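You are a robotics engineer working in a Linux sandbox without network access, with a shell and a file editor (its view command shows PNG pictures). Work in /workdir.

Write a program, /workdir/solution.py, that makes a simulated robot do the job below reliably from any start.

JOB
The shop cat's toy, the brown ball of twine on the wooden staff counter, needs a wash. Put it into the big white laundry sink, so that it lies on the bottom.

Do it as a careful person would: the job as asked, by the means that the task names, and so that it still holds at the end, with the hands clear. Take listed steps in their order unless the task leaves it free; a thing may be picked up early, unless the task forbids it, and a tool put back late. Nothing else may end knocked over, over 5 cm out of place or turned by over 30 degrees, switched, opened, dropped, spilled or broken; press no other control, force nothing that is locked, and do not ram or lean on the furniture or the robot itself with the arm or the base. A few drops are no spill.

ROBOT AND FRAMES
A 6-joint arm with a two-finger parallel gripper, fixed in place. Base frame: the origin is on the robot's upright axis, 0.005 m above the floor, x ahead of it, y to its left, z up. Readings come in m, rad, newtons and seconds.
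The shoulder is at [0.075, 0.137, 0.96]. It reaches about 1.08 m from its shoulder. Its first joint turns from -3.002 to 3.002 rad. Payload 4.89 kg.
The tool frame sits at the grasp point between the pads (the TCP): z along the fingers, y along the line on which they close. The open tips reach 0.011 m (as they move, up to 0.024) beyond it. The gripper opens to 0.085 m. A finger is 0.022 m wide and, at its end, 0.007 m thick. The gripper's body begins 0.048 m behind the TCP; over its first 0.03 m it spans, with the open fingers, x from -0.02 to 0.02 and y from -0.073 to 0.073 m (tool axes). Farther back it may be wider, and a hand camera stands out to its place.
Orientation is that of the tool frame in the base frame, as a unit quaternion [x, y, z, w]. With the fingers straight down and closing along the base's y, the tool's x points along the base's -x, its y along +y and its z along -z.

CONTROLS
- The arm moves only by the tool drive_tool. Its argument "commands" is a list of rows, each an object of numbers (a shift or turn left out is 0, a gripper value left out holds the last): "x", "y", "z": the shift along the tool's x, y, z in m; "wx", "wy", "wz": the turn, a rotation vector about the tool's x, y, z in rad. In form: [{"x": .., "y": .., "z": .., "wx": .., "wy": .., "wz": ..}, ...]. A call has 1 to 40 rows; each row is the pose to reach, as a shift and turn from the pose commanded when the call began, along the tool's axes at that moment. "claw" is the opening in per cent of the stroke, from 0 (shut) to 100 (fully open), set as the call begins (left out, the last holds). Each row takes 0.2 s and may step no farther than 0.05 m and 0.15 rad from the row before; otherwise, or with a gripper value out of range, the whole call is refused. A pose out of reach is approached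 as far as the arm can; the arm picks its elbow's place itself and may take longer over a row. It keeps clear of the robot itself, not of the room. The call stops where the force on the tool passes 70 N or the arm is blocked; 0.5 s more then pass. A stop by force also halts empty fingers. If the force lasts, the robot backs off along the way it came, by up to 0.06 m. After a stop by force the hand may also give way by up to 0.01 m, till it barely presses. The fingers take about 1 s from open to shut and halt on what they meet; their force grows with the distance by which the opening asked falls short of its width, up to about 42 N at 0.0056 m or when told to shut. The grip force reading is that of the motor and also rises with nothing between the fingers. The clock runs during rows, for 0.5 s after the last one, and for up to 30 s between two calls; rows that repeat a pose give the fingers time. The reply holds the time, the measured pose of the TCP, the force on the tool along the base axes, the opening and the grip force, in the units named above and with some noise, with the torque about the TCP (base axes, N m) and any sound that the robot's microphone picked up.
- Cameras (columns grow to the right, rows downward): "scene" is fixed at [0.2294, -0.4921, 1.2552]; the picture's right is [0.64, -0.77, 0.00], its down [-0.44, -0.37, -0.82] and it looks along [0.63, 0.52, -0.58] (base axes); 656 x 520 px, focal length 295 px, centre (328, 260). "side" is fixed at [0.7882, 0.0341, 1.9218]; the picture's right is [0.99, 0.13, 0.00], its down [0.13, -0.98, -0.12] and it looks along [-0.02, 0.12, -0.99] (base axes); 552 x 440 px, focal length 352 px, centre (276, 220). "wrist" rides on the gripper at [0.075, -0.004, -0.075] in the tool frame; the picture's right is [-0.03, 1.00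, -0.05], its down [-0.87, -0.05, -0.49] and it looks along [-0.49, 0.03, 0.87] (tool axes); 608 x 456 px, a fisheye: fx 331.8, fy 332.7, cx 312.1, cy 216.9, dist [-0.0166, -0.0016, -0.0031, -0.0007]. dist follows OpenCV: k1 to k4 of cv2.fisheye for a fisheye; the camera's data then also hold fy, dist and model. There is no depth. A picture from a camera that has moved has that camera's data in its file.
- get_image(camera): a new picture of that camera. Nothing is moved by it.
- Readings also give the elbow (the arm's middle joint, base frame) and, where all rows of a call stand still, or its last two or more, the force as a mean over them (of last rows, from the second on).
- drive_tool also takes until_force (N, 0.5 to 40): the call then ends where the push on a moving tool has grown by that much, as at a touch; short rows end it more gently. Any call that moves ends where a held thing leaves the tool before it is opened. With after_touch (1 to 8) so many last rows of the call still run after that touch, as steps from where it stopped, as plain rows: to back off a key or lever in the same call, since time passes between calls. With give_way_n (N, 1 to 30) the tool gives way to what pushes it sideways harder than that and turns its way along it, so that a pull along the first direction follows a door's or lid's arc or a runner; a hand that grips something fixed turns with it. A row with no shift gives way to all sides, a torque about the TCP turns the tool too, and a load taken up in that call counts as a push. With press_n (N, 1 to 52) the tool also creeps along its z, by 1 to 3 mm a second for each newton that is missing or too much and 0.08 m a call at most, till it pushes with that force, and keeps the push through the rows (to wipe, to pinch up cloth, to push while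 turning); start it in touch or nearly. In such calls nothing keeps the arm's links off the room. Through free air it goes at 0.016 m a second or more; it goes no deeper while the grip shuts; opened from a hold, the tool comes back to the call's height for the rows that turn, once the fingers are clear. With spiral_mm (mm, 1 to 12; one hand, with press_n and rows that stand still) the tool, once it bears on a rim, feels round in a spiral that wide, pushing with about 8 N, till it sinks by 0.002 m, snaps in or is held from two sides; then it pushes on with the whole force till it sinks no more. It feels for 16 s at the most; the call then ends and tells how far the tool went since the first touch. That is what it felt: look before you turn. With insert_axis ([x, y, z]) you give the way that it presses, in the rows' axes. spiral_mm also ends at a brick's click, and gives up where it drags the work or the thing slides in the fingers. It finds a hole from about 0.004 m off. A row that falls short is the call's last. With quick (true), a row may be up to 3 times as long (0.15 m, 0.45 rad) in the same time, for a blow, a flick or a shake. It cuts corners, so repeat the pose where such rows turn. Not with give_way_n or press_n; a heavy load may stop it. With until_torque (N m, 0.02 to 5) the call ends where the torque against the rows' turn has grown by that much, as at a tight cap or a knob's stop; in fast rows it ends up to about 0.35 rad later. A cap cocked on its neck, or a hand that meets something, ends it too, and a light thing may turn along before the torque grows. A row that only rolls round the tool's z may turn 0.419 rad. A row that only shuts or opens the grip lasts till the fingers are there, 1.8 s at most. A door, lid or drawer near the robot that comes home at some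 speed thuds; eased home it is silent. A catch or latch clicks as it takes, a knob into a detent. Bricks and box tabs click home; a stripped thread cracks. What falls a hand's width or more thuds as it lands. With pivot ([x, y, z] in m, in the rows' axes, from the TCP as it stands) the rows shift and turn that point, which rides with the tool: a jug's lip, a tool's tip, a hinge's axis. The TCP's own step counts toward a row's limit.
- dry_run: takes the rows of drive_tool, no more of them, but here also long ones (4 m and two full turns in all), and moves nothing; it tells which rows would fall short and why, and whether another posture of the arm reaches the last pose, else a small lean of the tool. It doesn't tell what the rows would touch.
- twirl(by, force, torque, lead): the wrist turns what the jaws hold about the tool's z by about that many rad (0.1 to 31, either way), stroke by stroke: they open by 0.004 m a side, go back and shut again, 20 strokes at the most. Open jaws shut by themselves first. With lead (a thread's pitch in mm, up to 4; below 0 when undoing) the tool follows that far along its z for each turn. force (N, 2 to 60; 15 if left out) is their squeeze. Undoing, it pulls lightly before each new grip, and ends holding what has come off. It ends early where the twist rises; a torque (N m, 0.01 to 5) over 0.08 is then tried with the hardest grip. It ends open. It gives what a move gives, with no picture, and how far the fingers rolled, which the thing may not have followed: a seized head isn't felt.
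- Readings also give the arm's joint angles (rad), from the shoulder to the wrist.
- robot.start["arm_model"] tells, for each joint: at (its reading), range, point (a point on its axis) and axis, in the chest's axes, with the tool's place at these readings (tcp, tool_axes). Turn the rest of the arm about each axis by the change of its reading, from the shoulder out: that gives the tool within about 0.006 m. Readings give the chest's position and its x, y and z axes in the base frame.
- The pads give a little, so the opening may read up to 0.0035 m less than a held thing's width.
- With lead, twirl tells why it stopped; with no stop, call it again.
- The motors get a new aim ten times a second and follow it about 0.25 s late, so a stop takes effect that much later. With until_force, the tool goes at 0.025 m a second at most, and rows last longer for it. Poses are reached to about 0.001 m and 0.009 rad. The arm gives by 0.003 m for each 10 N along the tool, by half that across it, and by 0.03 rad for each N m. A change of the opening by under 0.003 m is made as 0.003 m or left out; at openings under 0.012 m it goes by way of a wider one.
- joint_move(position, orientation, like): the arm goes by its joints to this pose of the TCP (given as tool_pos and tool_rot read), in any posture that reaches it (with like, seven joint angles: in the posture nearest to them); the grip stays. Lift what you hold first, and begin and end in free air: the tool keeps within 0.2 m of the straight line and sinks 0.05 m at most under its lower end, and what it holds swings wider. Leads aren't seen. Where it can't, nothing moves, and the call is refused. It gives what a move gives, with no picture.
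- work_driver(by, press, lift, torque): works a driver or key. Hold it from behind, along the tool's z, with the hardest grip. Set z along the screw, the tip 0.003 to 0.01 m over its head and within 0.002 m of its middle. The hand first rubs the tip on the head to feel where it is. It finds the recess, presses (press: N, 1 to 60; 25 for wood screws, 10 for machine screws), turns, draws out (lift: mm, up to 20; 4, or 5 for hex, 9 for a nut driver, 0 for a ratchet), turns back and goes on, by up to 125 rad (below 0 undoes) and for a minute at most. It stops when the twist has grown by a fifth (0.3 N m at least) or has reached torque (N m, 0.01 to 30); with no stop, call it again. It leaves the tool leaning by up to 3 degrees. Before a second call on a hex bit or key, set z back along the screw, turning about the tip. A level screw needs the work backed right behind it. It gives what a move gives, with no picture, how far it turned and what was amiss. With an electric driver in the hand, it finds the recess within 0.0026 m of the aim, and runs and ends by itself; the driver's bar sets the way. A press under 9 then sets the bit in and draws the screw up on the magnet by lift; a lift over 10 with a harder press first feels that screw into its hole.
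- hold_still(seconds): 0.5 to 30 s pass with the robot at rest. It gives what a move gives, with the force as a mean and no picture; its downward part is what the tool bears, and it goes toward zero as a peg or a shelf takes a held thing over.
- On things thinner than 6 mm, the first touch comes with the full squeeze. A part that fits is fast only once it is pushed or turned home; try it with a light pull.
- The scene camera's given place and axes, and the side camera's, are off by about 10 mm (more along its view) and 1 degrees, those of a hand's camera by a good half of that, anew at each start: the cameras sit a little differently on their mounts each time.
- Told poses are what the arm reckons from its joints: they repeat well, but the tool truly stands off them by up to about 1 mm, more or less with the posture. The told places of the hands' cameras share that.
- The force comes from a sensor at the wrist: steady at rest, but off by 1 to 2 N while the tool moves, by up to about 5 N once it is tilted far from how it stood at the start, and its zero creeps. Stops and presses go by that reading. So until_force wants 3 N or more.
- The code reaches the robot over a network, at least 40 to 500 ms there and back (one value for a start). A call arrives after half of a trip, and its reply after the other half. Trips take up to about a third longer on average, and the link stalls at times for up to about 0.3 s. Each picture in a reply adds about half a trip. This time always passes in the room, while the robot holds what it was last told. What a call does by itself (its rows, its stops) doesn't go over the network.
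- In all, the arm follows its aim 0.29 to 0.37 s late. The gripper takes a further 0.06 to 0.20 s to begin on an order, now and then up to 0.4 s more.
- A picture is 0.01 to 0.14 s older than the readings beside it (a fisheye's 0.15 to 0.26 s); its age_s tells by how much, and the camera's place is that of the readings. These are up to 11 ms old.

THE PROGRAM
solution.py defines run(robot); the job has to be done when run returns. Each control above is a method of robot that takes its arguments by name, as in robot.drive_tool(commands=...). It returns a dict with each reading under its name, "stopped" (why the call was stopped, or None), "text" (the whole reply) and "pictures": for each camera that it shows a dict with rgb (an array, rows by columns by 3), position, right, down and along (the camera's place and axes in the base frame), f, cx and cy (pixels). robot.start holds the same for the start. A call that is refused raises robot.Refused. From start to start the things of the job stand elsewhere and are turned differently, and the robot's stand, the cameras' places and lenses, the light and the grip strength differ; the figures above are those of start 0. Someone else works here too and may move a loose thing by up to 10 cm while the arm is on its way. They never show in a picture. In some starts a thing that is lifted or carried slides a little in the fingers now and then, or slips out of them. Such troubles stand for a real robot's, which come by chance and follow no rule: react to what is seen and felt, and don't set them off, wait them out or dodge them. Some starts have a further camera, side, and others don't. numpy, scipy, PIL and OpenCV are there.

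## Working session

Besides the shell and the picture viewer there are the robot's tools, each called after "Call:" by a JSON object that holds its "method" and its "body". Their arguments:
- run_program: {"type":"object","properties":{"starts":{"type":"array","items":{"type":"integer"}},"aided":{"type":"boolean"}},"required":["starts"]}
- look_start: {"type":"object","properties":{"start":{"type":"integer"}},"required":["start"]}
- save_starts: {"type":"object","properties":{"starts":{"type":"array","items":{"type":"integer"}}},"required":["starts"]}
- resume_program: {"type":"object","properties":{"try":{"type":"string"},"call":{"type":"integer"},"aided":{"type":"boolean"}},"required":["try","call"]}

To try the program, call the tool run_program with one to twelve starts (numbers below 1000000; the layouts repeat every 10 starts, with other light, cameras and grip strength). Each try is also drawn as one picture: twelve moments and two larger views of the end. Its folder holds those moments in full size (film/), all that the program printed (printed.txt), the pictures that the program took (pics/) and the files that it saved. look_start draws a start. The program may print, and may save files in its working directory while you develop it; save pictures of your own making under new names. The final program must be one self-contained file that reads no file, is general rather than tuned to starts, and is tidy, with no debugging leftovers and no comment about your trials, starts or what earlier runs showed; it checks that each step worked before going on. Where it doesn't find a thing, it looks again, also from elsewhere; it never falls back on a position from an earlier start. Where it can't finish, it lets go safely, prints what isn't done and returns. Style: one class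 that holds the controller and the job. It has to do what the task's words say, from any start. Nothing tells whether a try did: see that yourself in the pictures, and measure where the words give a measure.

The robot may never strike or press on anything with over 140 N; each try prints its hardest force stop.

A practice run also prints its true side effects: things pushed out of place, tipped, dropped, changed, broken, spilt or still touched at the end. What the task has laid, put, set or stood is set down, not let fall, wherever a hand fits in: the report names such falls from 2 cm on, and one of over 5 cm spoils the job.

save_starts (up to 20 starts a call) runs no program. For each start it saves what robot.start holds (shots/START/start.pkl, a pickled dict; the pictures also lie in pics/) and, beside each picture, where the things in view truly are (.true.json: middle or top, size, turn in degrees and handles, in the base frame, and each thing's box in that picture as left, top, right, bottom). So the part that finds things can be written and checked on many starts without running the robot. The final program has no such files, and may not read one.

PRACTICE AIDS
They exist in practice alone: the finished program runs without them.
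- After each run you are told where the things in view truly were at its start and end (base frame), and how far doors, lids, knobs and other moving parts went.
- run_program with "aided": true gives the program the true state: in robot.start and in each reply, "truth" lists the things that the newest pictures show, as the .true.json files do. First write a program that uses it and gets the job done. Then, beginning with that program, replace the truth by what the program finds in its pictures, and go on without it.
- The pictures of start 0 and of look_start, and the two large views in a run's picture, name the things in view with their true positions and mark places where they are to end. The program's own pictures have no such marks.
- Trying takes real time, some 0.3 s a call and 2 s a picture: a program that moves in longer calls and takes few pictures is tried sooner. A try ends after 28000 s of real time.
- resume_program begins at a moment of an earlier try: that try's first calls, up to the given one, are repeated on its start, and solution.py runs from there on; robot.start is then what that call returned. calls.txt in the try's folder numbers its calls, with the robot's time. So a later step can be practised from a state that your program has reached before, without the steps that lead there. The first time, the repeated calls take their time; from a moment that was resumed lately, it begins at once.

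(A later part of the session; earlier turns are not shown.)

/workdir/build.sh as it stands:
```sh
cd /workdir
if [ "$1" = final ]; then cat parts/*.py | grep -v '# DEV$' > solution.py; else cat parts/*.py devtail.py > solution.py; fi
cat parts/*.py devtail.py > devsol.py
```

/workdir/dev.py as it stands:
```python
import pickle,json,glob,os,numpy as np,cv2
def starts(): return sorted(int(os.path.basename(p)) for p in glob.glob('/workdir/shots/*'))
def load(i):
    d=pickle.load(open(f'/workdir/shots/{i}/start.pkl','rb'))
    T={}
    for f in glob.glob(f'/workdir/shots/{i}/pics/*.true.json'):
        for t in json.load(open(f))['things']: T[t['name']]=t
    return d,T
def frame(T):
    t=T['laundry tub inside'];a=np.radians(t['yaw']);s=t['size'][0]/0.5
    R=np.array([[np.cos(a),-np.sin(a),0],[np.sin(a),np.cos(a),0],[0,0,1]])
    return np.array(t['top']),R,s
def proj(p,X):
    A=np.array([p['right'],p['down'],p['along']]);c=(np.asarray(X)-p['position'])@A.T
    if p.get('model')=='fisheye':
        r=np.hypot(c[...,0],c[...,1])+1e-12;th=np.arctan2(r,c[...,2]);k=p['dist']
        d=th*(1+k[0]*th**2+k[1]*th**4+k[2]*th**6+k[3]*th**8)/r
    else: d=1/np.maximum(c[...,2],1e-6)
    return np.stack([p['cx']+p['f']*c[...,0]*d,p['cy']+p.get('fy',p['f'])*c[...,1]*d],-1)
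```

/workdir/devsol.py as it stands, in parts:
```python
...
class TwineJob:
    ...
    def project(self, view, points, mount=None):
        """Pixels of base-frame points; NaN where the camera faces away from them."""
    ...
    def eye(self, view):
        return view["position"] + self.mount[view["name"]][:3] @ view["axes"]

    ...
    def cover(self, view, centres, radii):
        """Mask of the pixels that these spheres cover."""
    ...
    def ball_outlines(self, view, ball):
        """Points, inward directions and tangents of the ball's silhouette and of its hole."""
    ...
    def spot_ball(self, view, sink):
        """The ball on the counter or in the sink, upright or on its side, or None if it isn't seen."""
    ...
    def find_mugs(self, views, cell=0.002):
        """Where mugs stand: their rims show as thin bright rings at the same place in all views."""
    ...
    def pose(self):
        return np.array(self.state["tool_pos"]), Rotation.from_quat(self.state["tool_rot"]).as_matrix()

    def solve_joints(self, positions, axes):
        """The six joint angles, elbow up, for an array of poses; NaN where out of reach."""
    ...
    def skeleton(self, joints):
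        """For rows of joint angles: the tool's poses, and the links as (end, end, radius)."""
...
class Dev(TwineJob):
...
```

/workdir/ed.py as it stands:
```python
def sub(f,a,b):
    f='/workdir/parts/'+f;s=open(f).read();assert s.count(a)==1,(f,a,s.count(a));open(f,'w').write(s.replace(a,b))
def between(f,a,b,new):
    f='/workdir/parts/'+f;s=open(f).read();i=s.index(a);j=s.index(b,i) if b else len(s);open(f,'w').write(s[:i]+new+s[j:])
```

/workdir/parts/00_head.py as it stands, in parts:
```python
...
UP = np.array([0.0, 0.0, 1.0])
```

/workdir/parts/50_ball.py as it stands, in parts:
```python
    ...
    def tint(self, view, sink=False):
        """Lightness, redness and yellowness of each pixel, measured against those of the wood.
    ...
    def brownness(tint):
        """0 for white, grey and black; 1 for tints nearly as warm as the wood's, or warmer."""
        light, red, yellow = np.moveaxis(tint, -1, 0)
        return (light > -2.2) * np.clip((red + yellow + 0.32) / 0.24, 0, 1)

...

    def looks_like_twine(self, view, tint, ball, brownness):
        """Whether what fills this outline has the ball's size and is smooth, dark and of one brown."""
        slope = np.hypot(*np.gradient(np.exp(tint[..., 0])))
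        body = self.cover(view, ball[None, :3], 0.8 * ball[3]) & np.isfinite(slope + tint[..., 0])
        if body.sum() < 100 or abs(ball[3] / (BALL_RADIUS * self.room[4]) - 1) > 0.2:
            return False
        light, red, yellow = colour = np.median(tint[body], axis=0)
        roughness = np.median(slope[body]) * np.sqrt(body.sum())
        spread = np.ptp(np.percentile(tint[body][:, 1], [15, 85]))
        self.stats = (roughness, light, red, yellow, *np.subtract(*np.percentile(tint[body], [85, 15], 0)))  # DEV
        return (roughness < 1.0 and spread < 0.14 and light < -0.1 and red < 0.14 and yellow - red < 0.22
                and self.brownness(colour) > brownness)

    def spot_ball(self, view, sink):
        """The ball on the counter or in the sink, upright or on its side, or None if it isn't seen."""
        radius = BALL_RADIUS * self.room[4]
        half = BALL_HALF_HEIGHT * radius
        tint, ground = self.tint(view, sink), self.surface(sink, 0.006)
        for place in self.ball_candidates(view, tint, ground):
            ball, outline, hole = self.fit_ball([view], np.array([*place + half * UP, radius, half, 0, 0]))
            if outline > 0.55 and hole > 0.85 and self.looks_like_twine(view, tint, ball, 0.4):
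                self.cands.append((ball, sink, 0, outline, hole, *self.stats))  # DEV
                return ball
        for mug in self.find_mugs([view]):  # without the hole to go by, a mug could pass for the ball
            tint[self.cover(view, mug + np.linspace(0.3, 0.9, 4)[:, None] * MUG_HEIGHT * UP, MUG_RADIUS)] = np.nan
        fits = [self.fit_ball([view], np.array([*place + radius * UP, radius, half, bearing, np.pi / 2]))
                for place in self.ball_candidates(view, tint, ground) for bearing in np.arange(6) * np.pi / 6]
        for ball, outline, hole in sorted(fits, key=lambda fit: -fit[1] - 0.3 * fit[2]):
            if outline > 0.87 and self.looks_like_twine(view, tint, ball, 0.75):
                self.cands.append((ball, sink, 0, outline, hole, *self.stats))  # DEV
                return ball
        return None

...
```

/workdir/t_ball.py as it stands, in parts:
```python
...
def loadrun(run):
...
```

View /workdir/v/m.png

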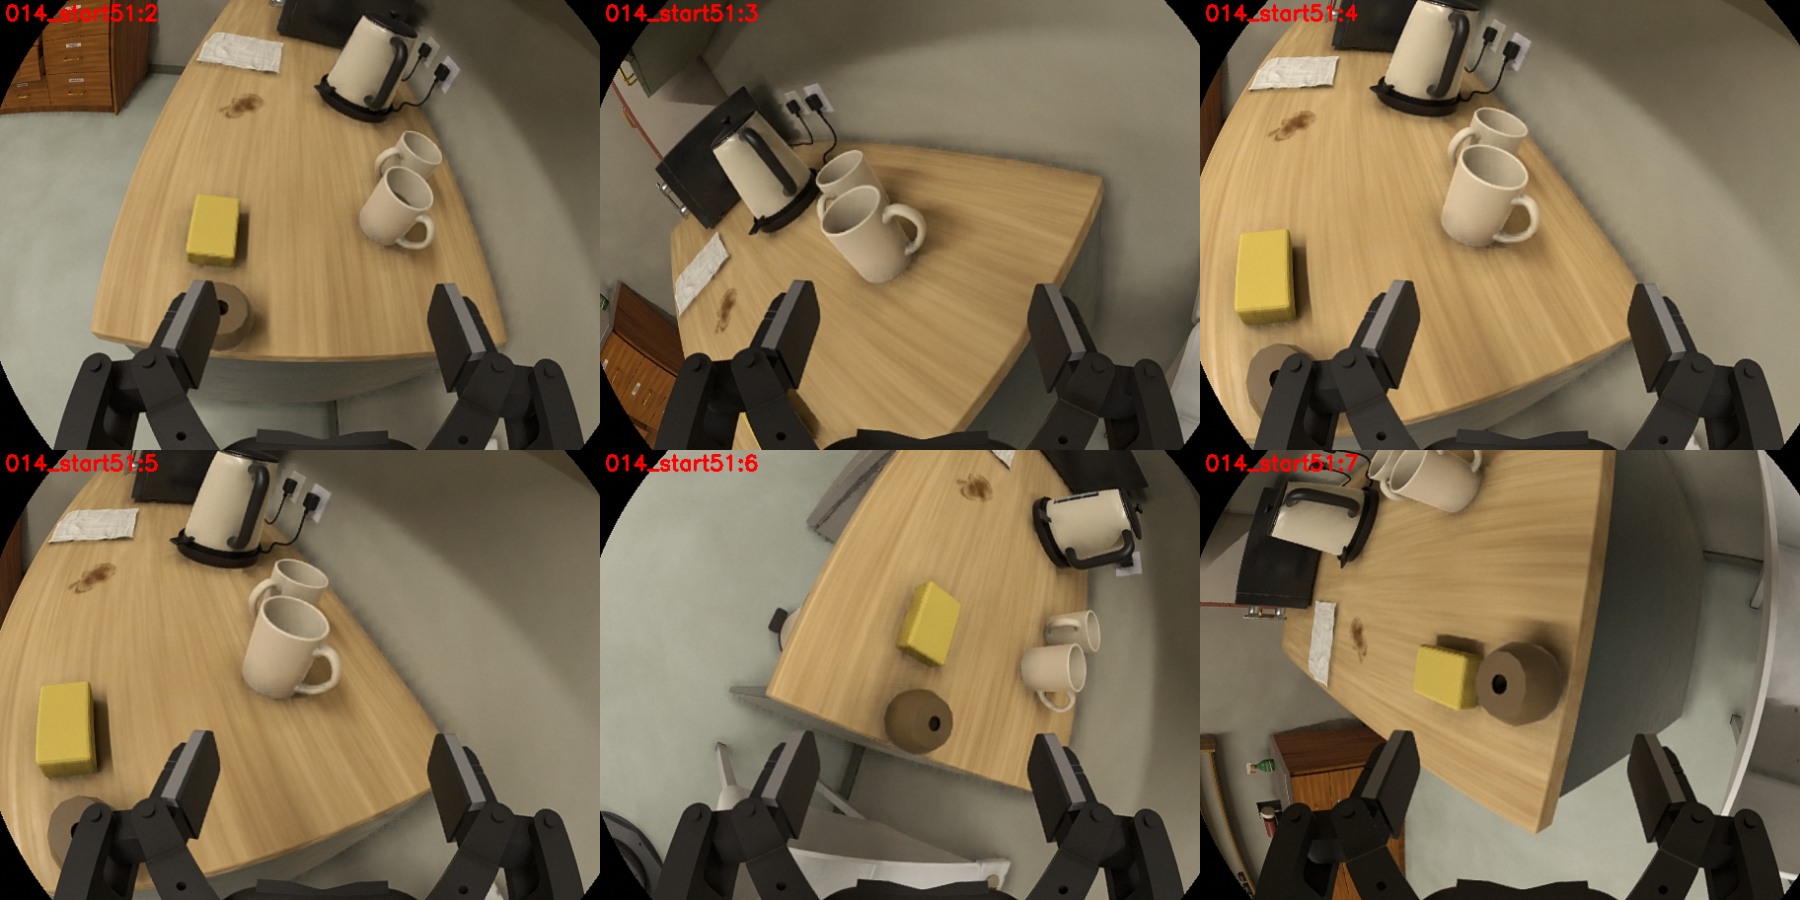

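```bash
cd /workdir && export OMP_NUM_THREADS=1 OPENBLAS_NUM_THREADS=1 && python3 - <<'E'
from ed import *
sub('50_ball.py','''        body = self.cover(view, ball[None, :3], 0.8 * ball[3]) & np.isfinite(slope + tint[..., 0])
        if body.sum() < 100 or abs''','''        disc = self.cover(view, ball[None, :3], 0.8 * ball[3])
        body = disc & np.isfinite(slope + tint[..., 0])
        if body.sum() < max(100, 0.5 * disc.sum()) or abs''')
E
sh build.sh; python3 t_cand.py runs/014_* runs/013_* runs/008_*;  NEG=1 python3 t_cand.py runs/014_* runs/013_* runs/005_start12
```

```text
views 328 time 0.7324754443110489 3.673346996307373
014_start51 2 vis 0.67 dist 0.37 0.316 [ 1.57  0.    0.    0.89  0.    0.91 -0.41  0.03  0.01  0.53  0.12  0.24 -0.6   0.16]
014_start51 10 vis 1.00 dist 0.16 0.014 [ 1.57  0.    0.    0.89  0.    0.33 -0.82  0.01 -0.01  0.33  0.02  0.07 -0.46 -0.11]
014_start71 7 vis 1.00 dist 0.18 None
013_start51 0 vis 0.53 dist 0.52 0.329 [ 1.57  0.    0.    0.89  0.5   0.8  -0.25  0.01 -0.01  0.4   0.09  0.17 -0.61  0.17]
013_start51 5 vis 0.64 dist 0.37 0.029 [ 1.57  0.    0.    0.89  0.19  0.79 -0.59  0.02 -0.02  0.44  0.03  0.11 -0.47 -0.08]
013_start51 7 vis 0.64 dist 0.36 0.029 [ 1.57  0.    0.    0.89  0.19  0.78 -0.6   0.02 -0.02  0.45  0.03  0.1  -0.47 -0.08]
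013_start51 9 vis 0.64 dist 0.36 0.029 [ 1.57  0.    0.    0.89  0.19  0.77 -0.6   0.02 -0.02  0.45  0.03  0.1  -0.47 -0.08]
013_start51 10 vis 0.64 dist 0.37 0.029 [ 1.57  0.    0.    0.92  0.31  0.79 -0.6   0.02 -0.02  0.45  0.04  0.1  -0.47 -0.08]
013_start51 11 vis 0.64 dist 0.37 0.312 [ 1.57  0.    0.    0.89  0.    0.95 -0.44  0.03  0.01  0.5   0.12  0.24 -0.6   0.15]
013_start51 19 vis 0.64 dist 0.37 0.029 [ 1.57  0.    0.    0.94  0.19  0.75 -0.59  0.02 -0.02  0.45  0.03  0.1  -0.47 -0.08]
013_start51 21 vis 0.64 dist 0.37 0.03 [ 1.57  0.    0.    0.89  0.19  0.76 -0.59  0.02 -0.02  0.43  0.03  0.1  -0.47 -0.08]
013_start51 22 vis 0.64 dist 0.37 0.313 [ 1.57  0.    0.    0.92  0.    0.86 -0.41  0.03  0.02  0.48  0.12  0.23 -0.6   0.16]
013_start51 23 vis 0.64 dist 0.37 0.314 [ 1.57  0.    0.    0.92  0.    0.89 -0.41  0.03  0.02  0.5   0.12  0.23 -0.6   0.16]
013_start51 24 vis 0.64 dist 0.37 0.315 [ 1.57  0.    0.    0.89  0.    0.91 -0.41  0.03  0.02  0.5   0.12  0.23 -0.6   0.16]
008_start40 6 vis 0.86 dist 0.19 None
008_start41 12 vis 1.00 dist 0.16 None
008_start46 22 vis 1.00 dist 0.86 None
views 190 time 0.3723914309551841 2.712350845336914
013_start52 8 vis 1.00 dist 0.55 0.551 [ 1.57  0.    0.    0.89  0.5   0.83 -0.19  0.01  0.22  0.58  0.07  0.27 -0.53 -0.13]
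005_start12 7 vis 1.00 dist 0.66 0.707 [ 1.57  0.    0.    0.92  0.25  0.63 -0.31  0.02  0.    0.34  0.02  0.03 -0.7   0.14]
```

```bash
cd /workdir && export OMP_NUM_THREADS=1 OPENBLAS_NUM_THREADS=1 && python3 - <<'E'
from t_ball import *
J,V,TT=loadrun('runs/014_start51');v=V[2];J.cands=[]
b=J.spot_ball(v,False);im=np.array(v['rgb']).copy()
for mug in J.find_mugs([v]):
    print(mug,b, [ (t['centre']) for n,t in TT[2].items() if n.startswith('mug')])
    m=J.cover(v, mug + np.linspace(0.3, 0.9, 4)[:, None] * S.MUG_HEIGHT * S.UP, S.MUG_RADIUS);im[m,2]=255
im=cv2.resize(im,None,fx=3,fy=3)
for p in J.project(v,J.ball_outlines(v,b)['ball'][0]): cv2.circle(im,tuple(np.int32(p*3+1)),2,(255,0,0),-1)
cv2.imwrite('v/m.png',im[300:900,900:1600,::-1])
E
```

```text
[0.7849 1.0987 0.9792] [0.822  1.0461 1.0146 0.0356 0.0277 2.0294 1.5708] [array([0.7847, 1.0993, 1.032 ])]
[0.8517 1.2069 0.9792] [0.822  1.0461 1.0146 0.0356 0.0277 2.0294 1.5708] [array([0.7847, 1.0993, 1.032 ])]
```

View /workdir/v/m.png

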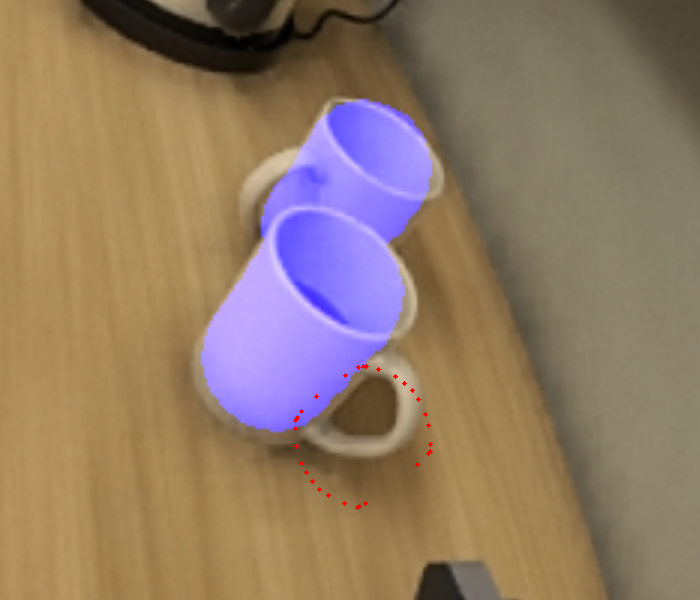

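```bash
cd /workdir && export OMP_NUM_THREADS=1 OPENBLAS_NUM_THREADS=1 && python3 - <<'E'
from ed import *
sub('50_ball.py','def looks_like_twine(self, view, tint, ball, brownness):','def looks_like_twine(self, view, tint, ball, least_brown, most_rough):')
sub('50_ball.py','ball, 0.4):','ball, 0.4, 1.0):')
sub('50_ball.py','ball, 0.75):','ball, 0.75, 0.62):')
sub('50_ball.py','roughness < 1.0 and','roughness < most_rough and')
sub('50_ball.py','self.brownness(colour) > brownness)','self.brownness(colour) > least_brown)')
E
sh build.sh; python3 t_cand.py runs/014_* runs/013_* runs/008_*; cat inject.py >> solution.py; echo "MODES=['lay','drop','sinkfall','drop','lay','blind','sinkfall','putback','lay','drop']" >> solution.py
```

```text
views 328 time 0.7178182013151122 3.715893268585205
014_start51 10 vis 1.00 dist 0.16 0.014 [ 1.57  0.    0.    0.89  0.    0.33 -0.82  0.01 -0.01  0.33  0.02  0.07 -0.46 -0.11]
014_start71 7 vis 1.00 dist 0.18 None
008_start40 6 vis 0.86 dist 0.19 None
008_start41 12 vis 1.00 dist 0.16 None
008_start46 22 vis 1.00 dist 0.86 None
```

Call:
{"method": "run_program", "body": {"starts": [80,81,82,83,84,85,86,87,88,89], "aided": true}}

```text
start 80: the program ran to its end; ended at 172 s after 78 calls; force stops 0; side effects: none; picture: runs/015_start80/film.png
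truly, at the start (base frame, m): ball of twine middle [0.829, 0.52, 0.891], turned -55.0 degrees; laundry tub inside top [0.768, -0.121, 0.515], turned -94.0 degrees; tap spout middle [0.98, -0.134, 1.063], turned to 0.0 degrees (shut 0.0, open 60.0)
truly, at the end (base frame, m): ball of twine middle [0.719, -0.023, 0.547], turned -18.0 degrees; laundry tub inside top [0.768, -0.121, 0.515], turned -94.0 degrees; tap spout middle [0.98, -0.134, 1.063], turned to 0.0 degrees (shut 0.0, open 60.0); cold tap middle [1.05, -0.199, 0.875], turned to -0.0 degrees (shut 0.0, open 85.0); hot tap middle [1.057, -0.079, 0.875], turned to 0.0 degrees (shut 0.0, open 85.0); tumble dryer water tank middle [0.559, -0.64, 0.721], slid to 0.0 (shut 0.0, open 0.189)
truly, parts that move: tap spout turns from 0 (shut) to 60 (open) degrees: 0 at the start, 0 to 0 on the way, 0 at the end; kettle switch turns from 0 (shut) to 14 (open) degrees: 0 at the start, 0 to 0 on the way, 0 at the end; kettle lid turns from 0 (shut) to 82 (open) degrees: -0 at the start, -0 to -0 on the way, -0 at the end; hot tap turns from 0 (shut) to 85 (open) degrees: 0 at the start, 0 to 0 on the way, 0 at the end; cold tap turns from 0 (shut) to 85 (open) degrees: -0 at the start, -0 to -0 on the way, -0 at the end; tumble dryer water tank slides from 0 (shut) to 189 (open) mm: 0 at the start, 0 to 0 on the way, 0 at the end
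mode lay
A step failed: test: ball laid.
Done: the ball of twine lies on the bottom of the sink.

start 81: the program ran to its end; ended at 238 s after 126 calls; force stops 0; side effects: twine on the floor; twine was dropped, not set down; picture: runs/015_start81/film.png
truly, at the start (base frame, m): ball of twine middle [0.528, 0.929, 1.011], turned -1.0 degrees; laundry tub inside top [0.614, 0.409, 0.586], turned -93.0 degrees
truly, at the end (base frame, m): ball of twine middle [-0.032, 0.808, 0.03], turned 150.0 degrees; laundry tub inside top [0.614, 0.409, 0.586], turned -93.0 degrees; tap spout middle [0.853, 0.395, 1.205], turned to 0.0 degrees (shut 0.0, open 60.0)
truly, parts that move: tap spout turns from 0 (shut) to 60 (open) degrees: 0 at the start, 0 to 0 on the way, 0 at the end; cold tap turns from 0 (shut) to 85 (open) degrees: -0 at the start, -0 to -0 on the way, -0 at the end; hot tap turns from 0 (shut) to 85 (open) degrees: 0 at the start, 0 to 0 on the way, 0 at the end
mode drop
A step failed: test: ball lost.
Not done: the ball of twine wasn't brought to the bottom of the sink; the ball is seen neither on the counter nor in the sink.

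start 82: the program ran to its end; ended at 93 s after 47 calls; force stops 0; side effects: twine was dropped, not set down; ball of twine was let fall 35 cm into its place; picture: runs/015_start82/film.png
truly, at the start (base frame, m): ball of twine middle [0.747, 0.39, 0.895], turned 65.0 degrees; laundry tub inside top [0.717, -0.069, 0.521], turned -93.0 degrees; tap spout middle [0.928, -0.079, 1.068], turned to 0.0 degrees (shut 0.0, open 60.0)
truly, at the end (base frame, m): ball of twine middle [0.687, 0.141, 0.556], turned 100.0 degrees; laundry tub inside top [0.717, -0.069, 0.521], turned -93.0 degrees; sponge middle [0.626, 0.502, 0.884]; tap spout middle [0.928, -0.079, 1.068], turned to 0.0 degrees (shut 0.0, open 60.0); mug middle [0.887, 0.466, 0.915], turned -11.0 degrees; plug middle [1.007, 0.129, 0.826], turned -118.0 degrees; hot tap middle [1.004, -0.022, 0.88], turned to 0.0 degrees (shut 0.0, open 85.0)
truly, parts that move: tap spout turns from 0 (shut) to 60 (open) degrees: 0 at the start, 0 to 0 on the way, 0 at the end; hot tap turns from 0 (shut) to 85 (open) degrees: 0 at the start, 0 to 0 on the way, 0 at the end; kettle switch turns from 0 (shut) to 14 (open) degrees: 0 at the start, 0 to 0 on the way, 0 at the end; kettle lid turns from 0 (shut) to 82 (open) degrees: -0 at the start, -0 to -0 on the way, -0 at the end; cold tap turns from 0 (shut) to 85 (open) degrees: -0 at the start, -0 to -0 on the way, -0 at the end
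mode sinkfall
A step failed: test: ball lost.
Done: the ball of twine lies on the bottom of the sink.

start 83: the program ran to its end; ended at 138 s after 73 calls; force stops 0; side effects: none; picture: runs/015_start83/film.png
truly, at the start (base frame, m): ball of twine middle [0.976, -0.481, 0.972], turned -161.0 degrees; laundry tub inside top [0.436, -0.635, 0.565], turned -138.0 degrees; sponge middle [0.807, -0.125, 0.961]
truly, at the end (base frame, m): ball of twine middle [0.426, -0.471, 0.591], turned 49.0 degrees; laundry tub inside top [0.436, -0.635, 0.565], turned -138.0 degrees; tap spout middle [0.591, -0.806, 1.162], turned to 0.0 degrees (shut 0.0, open 60.0); cold tap middle [0.596, -0.91, 0.957], turned to 0.0 degrees (shut 0.0, open 85.0)
truly, parts that move: tap spout turns from 0 (shut) to 60 (open) degrees: 0 at the start, 0 to 0 on the way, 0 at the end; kettle lid turns from 0 (shut) to 82 (open) degrees: -0 at the start, -0 to -0 on the way, -0 at the end; kettle switch turns from 0 (shut) to 14 (open) degrees: 0 at the start, 0 to 0 on the way, 0 at the end; hot tap turns from 0 (shut) to 85 (open) degrees: 0 at the start, 0 to 0 on the way, 0 at the end; cold tap turns from 0 (shut) to 85 (open) degrees: 0 at the start, 0 to 0 on the way, 0 at the end
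mode drop
A step failed: test: ball lost.
Done: the ball of twine lies on the bottom of the sink.

start 84: the program ran to its end; ended at 82 s after 44 calls; force stops 0; side effects: the hand isn't clear of twine; picture: runs/015_start84/film.png
truly, at the start (base frame, m): ball of twine middle [0.727, 0.042, 0.88], turned -47.0 degrees; laundry tub inside top [0.478, -0.506, 0.509], turned -134.0 degrees; tap spout middle [0.628, -0.651, 1.049], turned to 0.0 degrees (shut 0.0, open 60.0); hot tap middle [0.721, -0.659, 0.864], turned to 0.0 degrees (shut 0.0, open 85.0)
truly, at the end (base frame, m): ball of twine middle [0.732, 0.056, 0.886], turned 4.0 degrees; laundry tub inside top [0.478, -0.506, 0.509], turned -134.0 degrees; sponge middle [0.783, -0.024, 0.868]; mug middle [0.98, -0.165, 0.898], turned -36.0 degrees; mug middle [1.049, -0.103, 0.898], turned 151.0 degrees; kettle switch middle [1.127, 0.113, 0.889], turned to 0.0 degrees (shut 0.0, open 14.0)
truly, parts that move: tap spout turns from 0 (shut) to 60 (open) degrees: 0 at the start, 0 to 0 on the way, 0 at the end; hot tap turns from 0 (shut) to 85 (open) degrees: 0 at the start, 0 to 0 on the way, 0 at the end; kettle switch turns from 0 (shut) to 14 (open) degrees: 0 at the start, 0 to 0 on the way, 0 at the end
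mode lay
A step failed: test: ball laid.
A step failed: a move ended early (out of reach).
A step failed: a move ended early (out of reach).
A step failed: a move ended early (out of reach).
A step failed: a move ended early (out of reach).
A step failed: a move ended early (out of reach).
A step failed: a move ended early (out of reach).
A step failed: a move ended early (out of reach).
A step failed: a move ended early (out of reach).
A step failed: a move ended early (out of reach).
The hand couldn't be freed: a move ended early (out of reach).
Not done: the ball of twine wasn't brought to the bottom of the sink; a move ended early (out of reach).

start 85: the program ran to its end; ended at 157 s after 74 calls; force stops 0; side effects: none; picture: runs/015_start85/film.png
truly, at the start (base frame, m): ball of twine middle [0.986, -0.054, 0.878], turned -39.0 degrees; laundry tub inside top [0.568, -0.477, 0.509], turned -131.0 degrees; sponge middle [0.846, 0.017, 0.866]
truly, at the end (base frame, m): ball of twine middle [0.565, -0.351, 0.535], turned -164.0 degrees; laundry tub inside top [0.568, -0.477, 0.509], turned -131.0 degrees; tap spout middle [0.724, -0.614, 1.047], turned to 0.0 degrees (shut 0.0, open 60.0); cold tap middle [0.74, -0.706, 0.862], turned to -0.0 degrees (shut 0.0, open 85.0); hot tap middle [0.817, -0.617, 0.862], turned to 0.0 degrees (shut 0.0, open 85.0)
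truly, parts that move: tap spout turns from 0 (shut) to 60 (open) degrees: 0 at the start, 0 to 0 on the way, 0 at the end; kettle switch turns from 0 (shut) to 14 (open) degrees: 0 at the start, 0 to 0 on the way, 0 at the end; kettle lid turns from 0 (shut) to 82 (open) degrees: -0 at the start, -0 to -0 on the way, -0 at the end; hot tap turns from 0 (shut) to 85 (open) degrees: 0 at the start, 0 to 0 on the way, 0 at the end; cold tap turns from 0 (shut) to 85 (open) degrees: -0 at the start, -0 to -0 on the way, -0 at the end; tumble dryer water tank slides from 0 (shut) to 185 (open) mm: 0 at the start, 0 to 0 on the way, 0 at the end
mode blind
A step failed: the ball is no longer where it was.
Done: the ball of twine lies on the bottom of the sink.

start 86: the program ran to its end; ended at 85 s after 43 calls; force stops 0; side effects: twine was dropped, not set down; picture: runs/015_start86/film.png
truly, at the start (base frame, m): ball of twine middle [0.926, -0.164, 1.01], turned 179.0 degrees; laundry tub inside top [0.499, -0.625, 0.587], turned -133.0 degrees
truly, at the end (base frame, m): ball of twine middle [0.707, -0.618, 0.625], turned -19.0 degrees; laundry tub inside top [0.499, -0.625, 0.587], turned -133.0 degrees; cold tap middle [0.688, -0.894, 0.993], turned to -0.0 degrees (shut 0.0, open 85.0); tap spout middle [0.673, -0.788, 1.205], turned to 0.0 degrees (shut 0.0, open 60.0); hot tap middle [0.78, -0.795, 0.993], turned to 0.0 degrees (shut 0.0, open 85.0); plug middle [0.895, -0.666, 0.932], turned -163.0 degrees
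truly, parts that move: tap spout turns from 0 (shut) to 60 (open) degrees: 0 at the start, 0 to 0 on the way, 0 at the end; kettle switch turns from 0 (shut) to 14 (open) degrees: 0 at the start, 0 to 0 on the way, 0 at the end; hot tap turns from 0 (shut) to 85 (open) degrees: 0 at the start, 0 to 0 on the way, 0 at the end; cold tap turns from 0 (shut) to 85 (open) degrees: -0 at the start, -0 to -0 on the way, -0 at the end
mode sinkfall
A step failed: test: ball lost.
Done: the ball of twine lies on the bottom of the sink.

start 87: the program ran to its end; ended at 68 s after 35 calls; force stops 0; side effects: none; picture: runs/015_start87/film.png
truly, at the start (base frame, m): ball of twine middle [0.955, -0.19, 0.915], turned 57.0 degrees; laundry tub inside top [0.479, -0.589, 0.531], turned -140.0 degrees
truly, at the end (base frame, m): ball of twine middle [0.955, -0.192, 0.915], turned 55.0 degrees; laundry tub inside top [0.479, -0.589, 0.531], turned -140.0 degrees; mug middle [1.036, -0.287, 0.936], turned -97.0 degrees; sponge middle [0.846, -0.121, 0.905]; mug middle [1.158, -0.273, 0.936], turned -166.0 degrees; kettle switch middle [1.218, -0.016, 0.927], turned to 0.0 degrees (shut 0.0, open 14.0); kettle middle [1.296, -0.072, 1.0], turned -140.0 degrees; kettle base middle [1.319, -0.053, 0.901], turned -140.0 degrees
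truly, parts that move: tap spout turns from 0 (shut) to 60 (open) degrees: 0 at the start, 0 to 0 on the way, 0 at the end; kettle switch turns from 0 (shut) to 14 (open) degrees: 0 at the start, 0 to 0 on the way, 0 at the end; kettle lid turns from 0 (shut) to 82 (open) degrees: -0 at the start, -0 to -0 on the way, -0 at the end
mode putback
A step failed: test: no way.
A step failed: test: no way.
A step failed: test: no way.
A step failed: test: no way.
A step failed: test: no way.
A step failed: test: no way.
A step failed: test: no way.
A step failed: test: no way.
A step failed: test: no way.
A step failed: test: no way.
Not done: the ball of twine wasn't brought to the bottom of the sink; test: no way.

start 88: the program ran to its end; ended at 123 s after 66 calls; force stops 0; side effects: none; picture: runs/015_start88/film.png
truly, at the start (base frame, m): ball of twine middle [0.962, -0.164, 1.01], turned 43.0 degrees; laundry tub inside top [0.441, -0.65, 0.584], turned -139.0 degrees
truly, at the end (base frame, m): ball of twine middle [0.521, -0.495, 0.614], turned -147.0 degrees; laundry tub inside top [0.441, -0.65, 0.584], turned -139.0 degrees; tap spout middle [0.599, -0.831, 1.205], turned to 0.0 degrees (shut 0.0, open 60.0); cold tap middle [0.602, -0.939, 0.992], turned to 0.0 degrees (shut 0.0, open 85.0); hot tap middle [0.705, -0.849, 0.992], turned to 0.0 degrees (shut 0.0, open 85.0)
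truly, parts that move: tap spout turns from 0 (shut) to 60 (open) degrees: 0 at the start, 0 to 0 on the way, 0 at the end; kettle switch turns from 0 (shut) to 14 (open) degrees: 0 at the start, 0 to 0 on the way, 0 at the end; kettle lid turns from 0 (shut) to 82 (open) degrees: -0 at the start, -0 to -0 on the way, -0 at the end; hot tap turns from 0 (shut) to 85 (open) degrees: 0 at the start, 0 to 0 on the way, 0 at the end; cold tap turns from 0 (shut) to 85 (open) degrees: 0 at the start, 0 to 0 on the way, 0 at the end
mode lay
A step failed: test: ball laid.
Done: the ball of twine lies on the bottom of the sink.

start 89: the program ran to its end; ended at 124 s after 65 calls; force stops 0; side effects: none; picture: runs/015_start89/film.png
truly, at the start (base frame, m): ball of twine middle [0.731, -0.044, 0.916], turned 66.0 degrees; laundry tub inside top [0.509, -0.498, 0.531], turned -133.0 degrees
truly, at the end (base frame, m): ball of twine middle [0.61, -0.39, 0.557], turned -80.0 degrees; laundry tub inside top [0.509, -0.498, 0.531], turned -133.0 degrees; tap spout middle [0.669, -0.645, 1.094], turned to 0.0 degrees (shut 0.0, open 60.0); cold tap middle [0.683, -0.742, 0.9], turned to -0.0 degrees (shut 0.0, open 85.0); hot tap middle [0.767, -0.651, 0.9], turned to 0.0 degrees (shut 0.0, open 85.0); plug middle [0.863, -0.545, 0.845], turned -134.0 degrees
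truly, parts that move: tap spout turns from 0 (shut) to 60 (open) degrees: 0 at the start, 0 to 0 on the way, 0 at the end; hot tap turns from 0 (shut) to 85 (open) degrees: 0 at the start, 0 to 0 on the way, 0 at the end; cold tap turns from 0 (shut) to 85 (open) degrees: -0 at the start, -0 to -0 on the way, -0 at the end
mode drop
A step failed: test: ball lost.
Done: the ball of twine lies on the bottom of the sink.
```

```bash
cd /workdir && cut -c1-200 runs/015_start84/notes.txt | tail -28; tail -22 runs/015_start84/calls.txt | cut -c1-300 | head -14
```

```text
joint 0.9352 1.0
ball [ 0.726   0.0418  0.8789  0.0342  0.0274 -1.7106  0.    ] ERR [-0.001  -0.0002 -0.0011] [0.0004 0.0028]
grasp [  0.0538 290.       0.       0.       0.       0.       0.0161   0.0611   0.0279   0.0289   1.5766]
drive 17 {} 39.9 [0.7264, 0.042, 1.0237] [0.0, -0.2, 0.1] 0.0853 0.0 
pic 5 ([0.727, 0.042, 0.88], 0)
check [ 0.0003 -0.0016 -0.0026] 0.8889 1.0 2 256
drive 9 {'until_force': 5} 46.3 [0.7259, 0.0418, 0.939] [-0.4, 0.2, 0.4] 0.0853 0.0 
pic 6 ([0.727, 0.042, 0.88], 0)
check [ 0.0006 -0.0018 -0.002 ] 0.9167 1.0 2 256
drive 6 {'until_force': 5} 51.6 [0.7261, 0.0416, 0.8796] [0.0, 0.3, 0.4] 0.0853 0.1 
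drive 7 {'claw': 0} 54.9 [0.7262, 0.0419, 0.8826] [-2.7, -0.3, 8.0] 0.0548 34.1 
drive 1 {} 56.0 [0.7256, 0.0416, 0.9041] [-0.1, -0.1, -0.3] 0.0548 33.8 
drive 5 {} 57.9 [0.726, 0.0417, 1.024] [0.1, 0.3, -0.8] 0.0548 33.6 
drive 10 {} 61.0 [0.7264, 0.0422, 1.033] [1.4, -0.3, -2.4] 0.0548 33.4 
drive 4 {} 63.3 [0.7268, 0.0415, 0.9455] [1.2, -0.1, -2.1] 0.0532 35.2 
drive 27 {'until_force': 4} 68.4 [0.7267, 0.0415, 0.8891] [0.8, -0.5, -1.0] 0.0532 35.3 stopped in row 22: the force on the tool changed by as much as was asked; the commanded pose now lies on the r
release [ 0.0005 -0.0004 -0.0015]
drive 7 {'claw': 100} 71.3 [0.7267, 0.0415, 0.8891] [1.1, 0.0, -1.4] 0.0853 0.0 
drive 6 {} 72.6 [0.7262, 0.0414, 0.9298] [1.0, -0.3, -2.0] 0.0853 0.0 
drive 5 {} 73.6 [0.7263, 0.0414, 0.9308] [0.9, 0.0, -1.8] 0.0853 0.1 
drive 5 {} 74.7 [0.7263, 0.0414, 0.9307] [1.2, 0.0, -1.8] 0.0853 0.0 
drive 5 {} 75.8 [0.7263, 0.0414, 0.9307] [1.0, -0.1, -1.9] 0.0853 0.1 
drive 5 {} 76.9 [0.7263, 0.0414, 0.9307] [0.9, -0.2, -1.8] 0.0853 0.0 
drive 5 {} 78.0 [0.7263, 0.0413, 0.9307] [1.1, 0.0, -1.9] 0.0853 0.1 
drive 5 {} 79.0 [0.7263, 0.0414, 0.9307] [1.0, -0.2, -1.9] 0.0853 0.0 
drive 5 {} 80.1 [0.7263, 0.0414, 0.9307] [1.0, 0.0, -1.7] 0.0853 0.0 
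drive 5 {} 81.2 [0.7263, 0.0414, 0.9307] [1.2, -0.3, -1.8] 0.0853 0.1 
drive 5 {} 82.3 [0.7263, 0.0413, 0.9307] [1.0, 0.0, -2.0] 0.0853 0.0 
23 46.3 s drive_tool
24 47.6 s hold_still
25 47.8 s get_image
26 51.6 s drive_tool
27 54.9 s drive_tool
28 56.0 s drive_tool
29 57.9 s drive_tool
30 58.2 s dry_run
31 61.0 s drive_tool
32 63.3 s drive_tool
33 68.4 s drive_tool
34 71.3 s drive_tool
35 72.6 s drive_tool
36 73.6 s drive_tool
```

View /workdir/runs/015_start84/film.png

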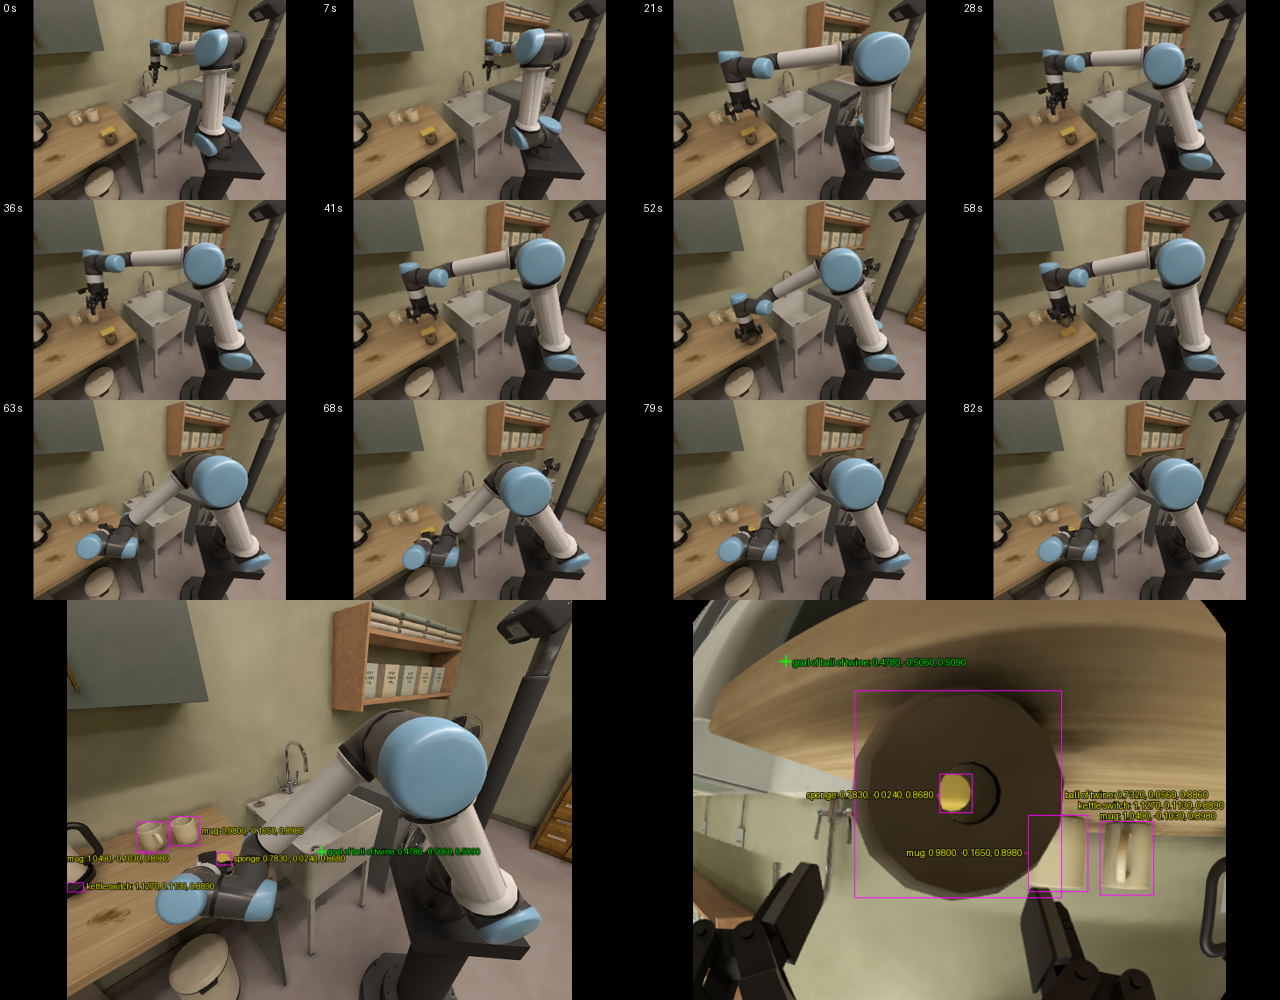

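```bash
cd /workdir && cat > solution.py <<'E'
import numpy as np
def run(robot):
    s=robot.start
    print(s['joint angles'],s['tool_pos'],s['text'][:600])
    from scipy.spatial.transform import Rotation as R
    A=R.from_quat(s['tool_rot']).as_matrix()
    rows=[dict(zip('xyz',map(float,np.array([0,0,.02*k])@A))) for k in range(1,8)]
    print(robot.dry_run(commands=rows)['text'][:900])
    r=robot.drive_tool(commands=rows);print(r['text'][:900])
E
cat runs/01[012]*/printed.txt | cut -c1-400 | head -30
```

```text
[0.164, 0.695, 0.0, 1.728, 2.714, 2.55, 1.234] [0.1641 0.6943 1.7277 2.7117 2.5493 1.2344]
would fall short: row 1, 2, 3, 4, 5 (row 1: the arm would meet the robot's body; short by 0.016 m and 0.0 rad; no clear posture reaches the last pose from here; it does with the tool turned by [-0.052, 0.14, -0.227] rad about the base axes)
t: 66.9
tool_pos: [0.7264, 0.0423, 0.8999]
tool_rot: [0.503, 0.717, -0.275, 0.397]
contact_force: [3.6, -1.7, 0.7]
wrist_torque: [0.19, 0.26, -0.23]
opening: 0.0849
grasp_force: 0.2
joint angles: [0.164, 0.679, 0.0, 1.726, 2.695, 2.55, 1.232]
elbow: [0.322, 0.0501, 1.2909]
out of reach, approached as far as the arm can: row 1 (row 1: the arm would meet the robot's body; short by 0.016 m and 0.0 rad)
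joints allow a turn about the tool's z of: [1.745, -4.189]
chest position: [-0.0, 0.0, 0.96]
chest axes: [[1.0, 0.0, 0.0], [0.0, 1.0, 0.0], [0.0, 0.0, 1.0]]
{'stopped': None, 'text': 'every row is in reach', 'every row is in reach': '', 'pictures': {}}
a every row is in reach True [-0.112, -0.017, 0.0, 1.663, 1.642, 1.571, -2.32] 4.5
b every row is in reach True [-0.143, 0.035, 0.0, 1.587, 1.508, 1.51, 2.063] 12.6
True
[0.454, 0.037, 0.0, 1.583, 1.803, 1.204, -2.937] [ 0.4569  0.0359  1.5861  1.8078  1.2089 -2.9368]
```

Call:
{"method": "resume_program", "body": {"try": "015_start84", "call": 34, "aided": true}}

```text
start 84: the program ran to its end; ended at 73 s after 2 calls; force stops 0; side effects: the hand isn't clear of twine; picture: runs/016_start84/film.png
truly, at the start (base frame, m): ball of twine middle [0.727, 0.042, 0.88], turned -47.0 degrees; laundry tub inside top [0.478, -0.506, 0.509], turned -134.0 degrees; tap spout middle [0.628, -0.651, 1.049], turned to 0.0 degrees (shut 0.0, open 60.0); hot tap middle [0.721, -0.659, 0.864], turned to 0.0 degrees (shut 0.0, open 85.0)
truly, at the end (base frame, m): ball of twine middle [0.732, 0.056, 0.886], turned 4.0 degrees; laundry tub inside top [0.478, -0.506, 0.509], turned -134.0 degrees; sponge middle [0.783, -0.024, 0.868]; mug middle [0.98, -0.165, 0.898], turned -36.0 degrees; mug middle [1.049, -0.103, 0.898], turned 151.0 degrees; kettle switch middle [1.127, 0.113, 0.889], turned to 0.0 degrees (shut 0.0, open 14.0)
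truly, parts that move: tap spout turns from 0 (shut) to 60 (open) degrees: 0 at the start, 0 to 0 on the way, 0 at the end; hot tap turns from 0 (shut) to 85 (open) degrees: 0 at the start, 0 to 0 on the way, 0 at the end; kettle switch turns from 0 (shut) to 14 (open) degrees: 0 at the start, 0 to 0 on the way, 0 at the end
[0.161, 0.695, 0.0, 1.726, 2.702, 2.545, 1.239] [0.7267, 0.0415, 0.8891] t: 71.3
tool_pos: [0.7267, 0.0415, 0.8891]
tool_rot: [0.506, 0.717, -0.275, 0.393]
contact_force: [1.1, 0.0, -1.4]
mean force: [1.07, -0.18, -1.39]
wrist_torque: [-0.13, 0.01, -0.06]
opening: 0.0853
grasp_force: 0.1
joint angles: [0.161, 0.695, 0.0, 1.726, 2.702, 2.545, 1.239]
elbow: [0.3271, 0.051, 1.2872]
joints allow a turn about the tool's z of: [1.745, -4.189]
chest position: [0.0001, 0.0, 0.96]
chest axes: [[1.0, 0.0, 0.0], [0.0, 1.0, 0.0], [0.0, 0.0, 1.0]]
would fall short: row 3, 4, 5, 6, 7 (row 3: the arm would meet the robot's body; short by 0.019 m and 0.0 rad; no clear posture reaches the last pose from here; it does with the tool turned by [-0.052, 0.14, -0.227] rad about the base axes)
t: 73.2
tool_pos: [0.7265, 0.0415, 0.93]
tool_rot: [0.506, 0.717, -0.275, 0.393]
contact_force: [1.5, 0.2, -1.9]
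wrist_torque: [-0.2, 0.06, -0.17]
opening: 0.0853
grasp_force: 0.0
joint angles: [0.161, 0.623, 0.0, 1.712, 2.618, 2.545, 1.239]
elbow: [0.304, 0.0469, 1.3051]
out of reach, approached as far as the arm can: row 3 (row 3: the arm would meet the robot's body; short by 0.019 m and 0.0 rad)
joints allow a turn about the tool's z of: [1.745, -0.175]
chest position: [0.0001, 0.0, 0.96]
chest axes: [[1.0, 0.0, 0.0], [0.0, 1.0, 0.0], [0.0, 0.0, 1.0]]
```

```bash
cd /workdir && sh build.sh && cat >> solution.py <<'E'
def run(robot):
    J=Dev(robot);q0=J.solve_joints(*J.pose());p,a=J.pose()
    print(robot.start['pictures'].keys(), q0)
    def test(qs):
        way=np.vstack([np.linspace(x,y,7)[1:] for x,y in zip([q0]+qs[:-1],qs)]);P,A,_=J.skeleton(way)
        return robot.dry_run(commands=J.rows(zip(P,A)))['text'][:130]
    qu=J.solve_joints(p+.14*UP,a);print(qu)
    for name,d in [('none',np.zeros(6))]+[('j%d %+.2f'%(j,x),np.eye(6)[j]*x) for j,x in [(0,-1),(0,-.3),(0,-.1),(0,.3),(4,-.1),(4,-.2),(4,-.5),(4,-1),(5,1),(5,-1),(5,-2.5),(3,.4),(3,-.4)]]:
        print(name,test([q0+d,qu+d]))
E
```

```text
(no output)
```

Call:
{"method": "resume_program", "body": {"try": "015_start84", "call": 34, "aided": true}}

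```text
start 84: the program crashed; ended at 71 s after 0 calls; force stops 0; side effects: twine is still touched; picture: runs/017_start84/film.png
truly, at the start (base frame, m): ball of twine middle [0.727, 0.042, 0.88], turned -47.0 degrees; laundry tub inside top [0.478, -0.506, 0.509], turned -134.0 degrees; tap spout middle [0.628, -0.651, 1.049], turned to 0.0 degrees (shut 0.0, open 60.0); hot tap middle [0.721, -0.659, 0.864], turned to 0.0 degrees (shut 0.0, open 85.0)
truly, at the end (base frame, m): ball of twine middle [0.733, 0.048, 0.888], turned -11.0 degrees; laundry tub inside top [0.478, -0.506, 0.509], turned -134.0 degrees; sponge middle [0.783, -0.024, 0.868]; mug middle [0.98, -0.165, 0.898], turned -36.0 degrees; mug middle [1.049, -0.103, 0.898], turned 151.0 degrees; kettle switch middle [1.127, 0.113, 0.889], turned to 0.0 degrees (shut 0.0, open 14.0)
truly, parts that move: tap spout turns from 0 (shut) to 60 (open) degrees: 0 at the start, 0 to 0 on the way, 0 at the end; hot tap turns from 0 (shut) to 85 (open) degrees: 0 at the start, 0 to 0 on the way, 0 at the end; kettle switch turns from 0 (shut) to 14 (open) degrees: 0 at the start, 0 to 0 on the way, 0 at the end
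Traceback (most recent call last):
  File "solution.py", line 998, in run
    J=Dev(robot);q0=J.solve_joints(*J.pose());p,a=J.pose()
  File "solution.py", line 135, in __init__
    wrist = robot.start["pictures"]["wrist"]
            ~~~~~~~~~~~~~~~~~~~~~~~^^^^^^^^^
KeyError: 'wrist'
```

```bash
cd /workdir && sed -i "s/^    J=Dev(robot);q0/    robot.start['pictures']=robot.get_image(camera='wrist')['pictures'];print(robot.get_image(camera='scene')['pictures']['scene']['position']);J=Dev(robot);q0/" solution.py
```

```text
(no output)
```

Call:
{"method": "resume_program", "body": {"try": "015_start84", "call": 34, "aided": true}}

```text
start 84: the program ran to its end; ended at 77 s after 16 calls; force stops 0; side effects: twine is still touched; picture: runs/018_start84/film.png
truly, at the start (base frame, m): ball of twine middle [0.727, 0.042, 0.88], turned -47.0 degrees; laundry tub inside top [0.478, -0.506, 0.509], turned -134.0 degrees; tap spout middle [0.628, -0.651, 1.049], turned to 0.0 degrees (shut 0.0, open 60.0); hot tap middle [0.721, -0.659, 0.864], turned to 0.0 degrees (shut 0.0, open 85.0)
truly, at the end (base frame, m): ball of twine middle [0.733, 0.048, 0.888], turned -11.0 degrees; laundry tub inside top [0.478, -0.506, 0.509], turned -134.0 degrees; sponge middle [0.783, -0.024, 0.868]; mug middle [0.98, -0.165, 0.898], turned -36.0 degrees; mug middle [1.049, -0.103, 0.898], turned 151.0 degrees; kettle switch middle [1.127, 0.113, 0.889], turned to 0.0 degrees (shut 0.0, open 14.0)
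truly, parts that move: tap spout turns from 0 (shut) to 60 (open) degrees: 0 at the start, 0 to 0 on the way, 0 at the end; hot tap turns from 0 (shut) to 85 (open) degrees: 0 at the start, 0 to 0 on the way, 0 at the end; kettle switch turns from 0 (shut) to 14 (open) degrees: 0 at the start, 0 to 0 on the way, 0 at the end
[0.4011 0.4869 1.408 ]
dict_keys(['wrist']) [0.1615 0.6947 1.7249 2.6976 2.5454 1.2426]
[0.1615 0.4811 1.6383 2.3975 2.5454 1.2426]
none would fall short: row 8, 9, 10, 11, 12 (row 8: the arm would meet the robot's body; short by 0.007 m and 0.0 rad; no clear posture
j0 -1.00 every row is in reach
j0 -0.30 would fall short: row 9, 10, 11, 12 (row 9: the arm would meet the robot's body; short by 0.012 m and 0.0 rad; no clear posture re
j0 -0.10 would fall short: row 9, 10, 11, 12 (row 9: the arm would meet the robot's body; short by 0.025 m and 0.0 rad; no clear posture re
j0 +0.30 would fall short: row 8, 9, 10, 11, 12 (row 8: the arm would meet the robot's body; short by 0.019 m and 0.0 rad; no clear posture
j4 -0.10 every row is in reach
j4 -0.20 every row is in reach
j4 -0.50 every row is in reach
j4 -1.00 every row is in reach
j5 +1.00 every row is in reach
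j5 -1.00 would fall short: row 1, 2, 3, 4, 5, 6, 7, 8, 9, 10, 11, 12 (row 1: the arm would meet the robot's body; short by 0.0 m and 0.157 
j5 -2.50 would fall short: row 1, 2, 3, 4, 5, 6, 7, 8, 9, 10, 11, 12 (row 1: the arm would meet the robot's body; short by 0.0 m and 0.401 
j3 +0.40 every row is in reach
j3 -0.40 would fall short: row 2, 3, 4, 5, 6, 7, 8, 9, 10, 11, 12 (row 2: the arm would meet the robot's body; short by 0.008 m and 0.052 r
```

```bash
cd /workdir && sh build.sh && cat >> solution.py <<'E'
def run(robot):
    import re
    J=Dev(robot);q0=J.solve_joints(*J.pose())
    def test(pitch,swing,sign):
        q1=np.array([0,.5,1.3,pitch,1.57,0]);q2=q1.copy();q2[4]=swing;q3=q2.copy();q3[5]=3*sign
        way=np.vstack([np.linspace(q0,q1,9)[1:],np.linspace(q1,q2,7)[1:],np.linspace(q2,q3,16)[1:]]);P,A,_=J.skeleton(way)
        t=robot.dry_run(commands=J.rows(zip(P,A)))['text'];m=re.search(r'\(row (\d+): ([^;]*)',t)
        if not m: return '  . '
        why.add(m[2]);return '%+.1f'%(sign*.2*(int(m[1])-14)) if int(m[1])>14 else ' r%-2s'%m[1]
    why=set();SW=[.5,.7,1.0,1.57,2.0,2.2,2.35,2.5,2.65];print(SW)
    for pitch in np.arange(.5,4.01,.35): print('%.2f'%pitch,' | '.join(test(pitch,s,-1)+test(pitch,s,1) for s in SW))
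    print(why)
E
```

```text
(no output)
```

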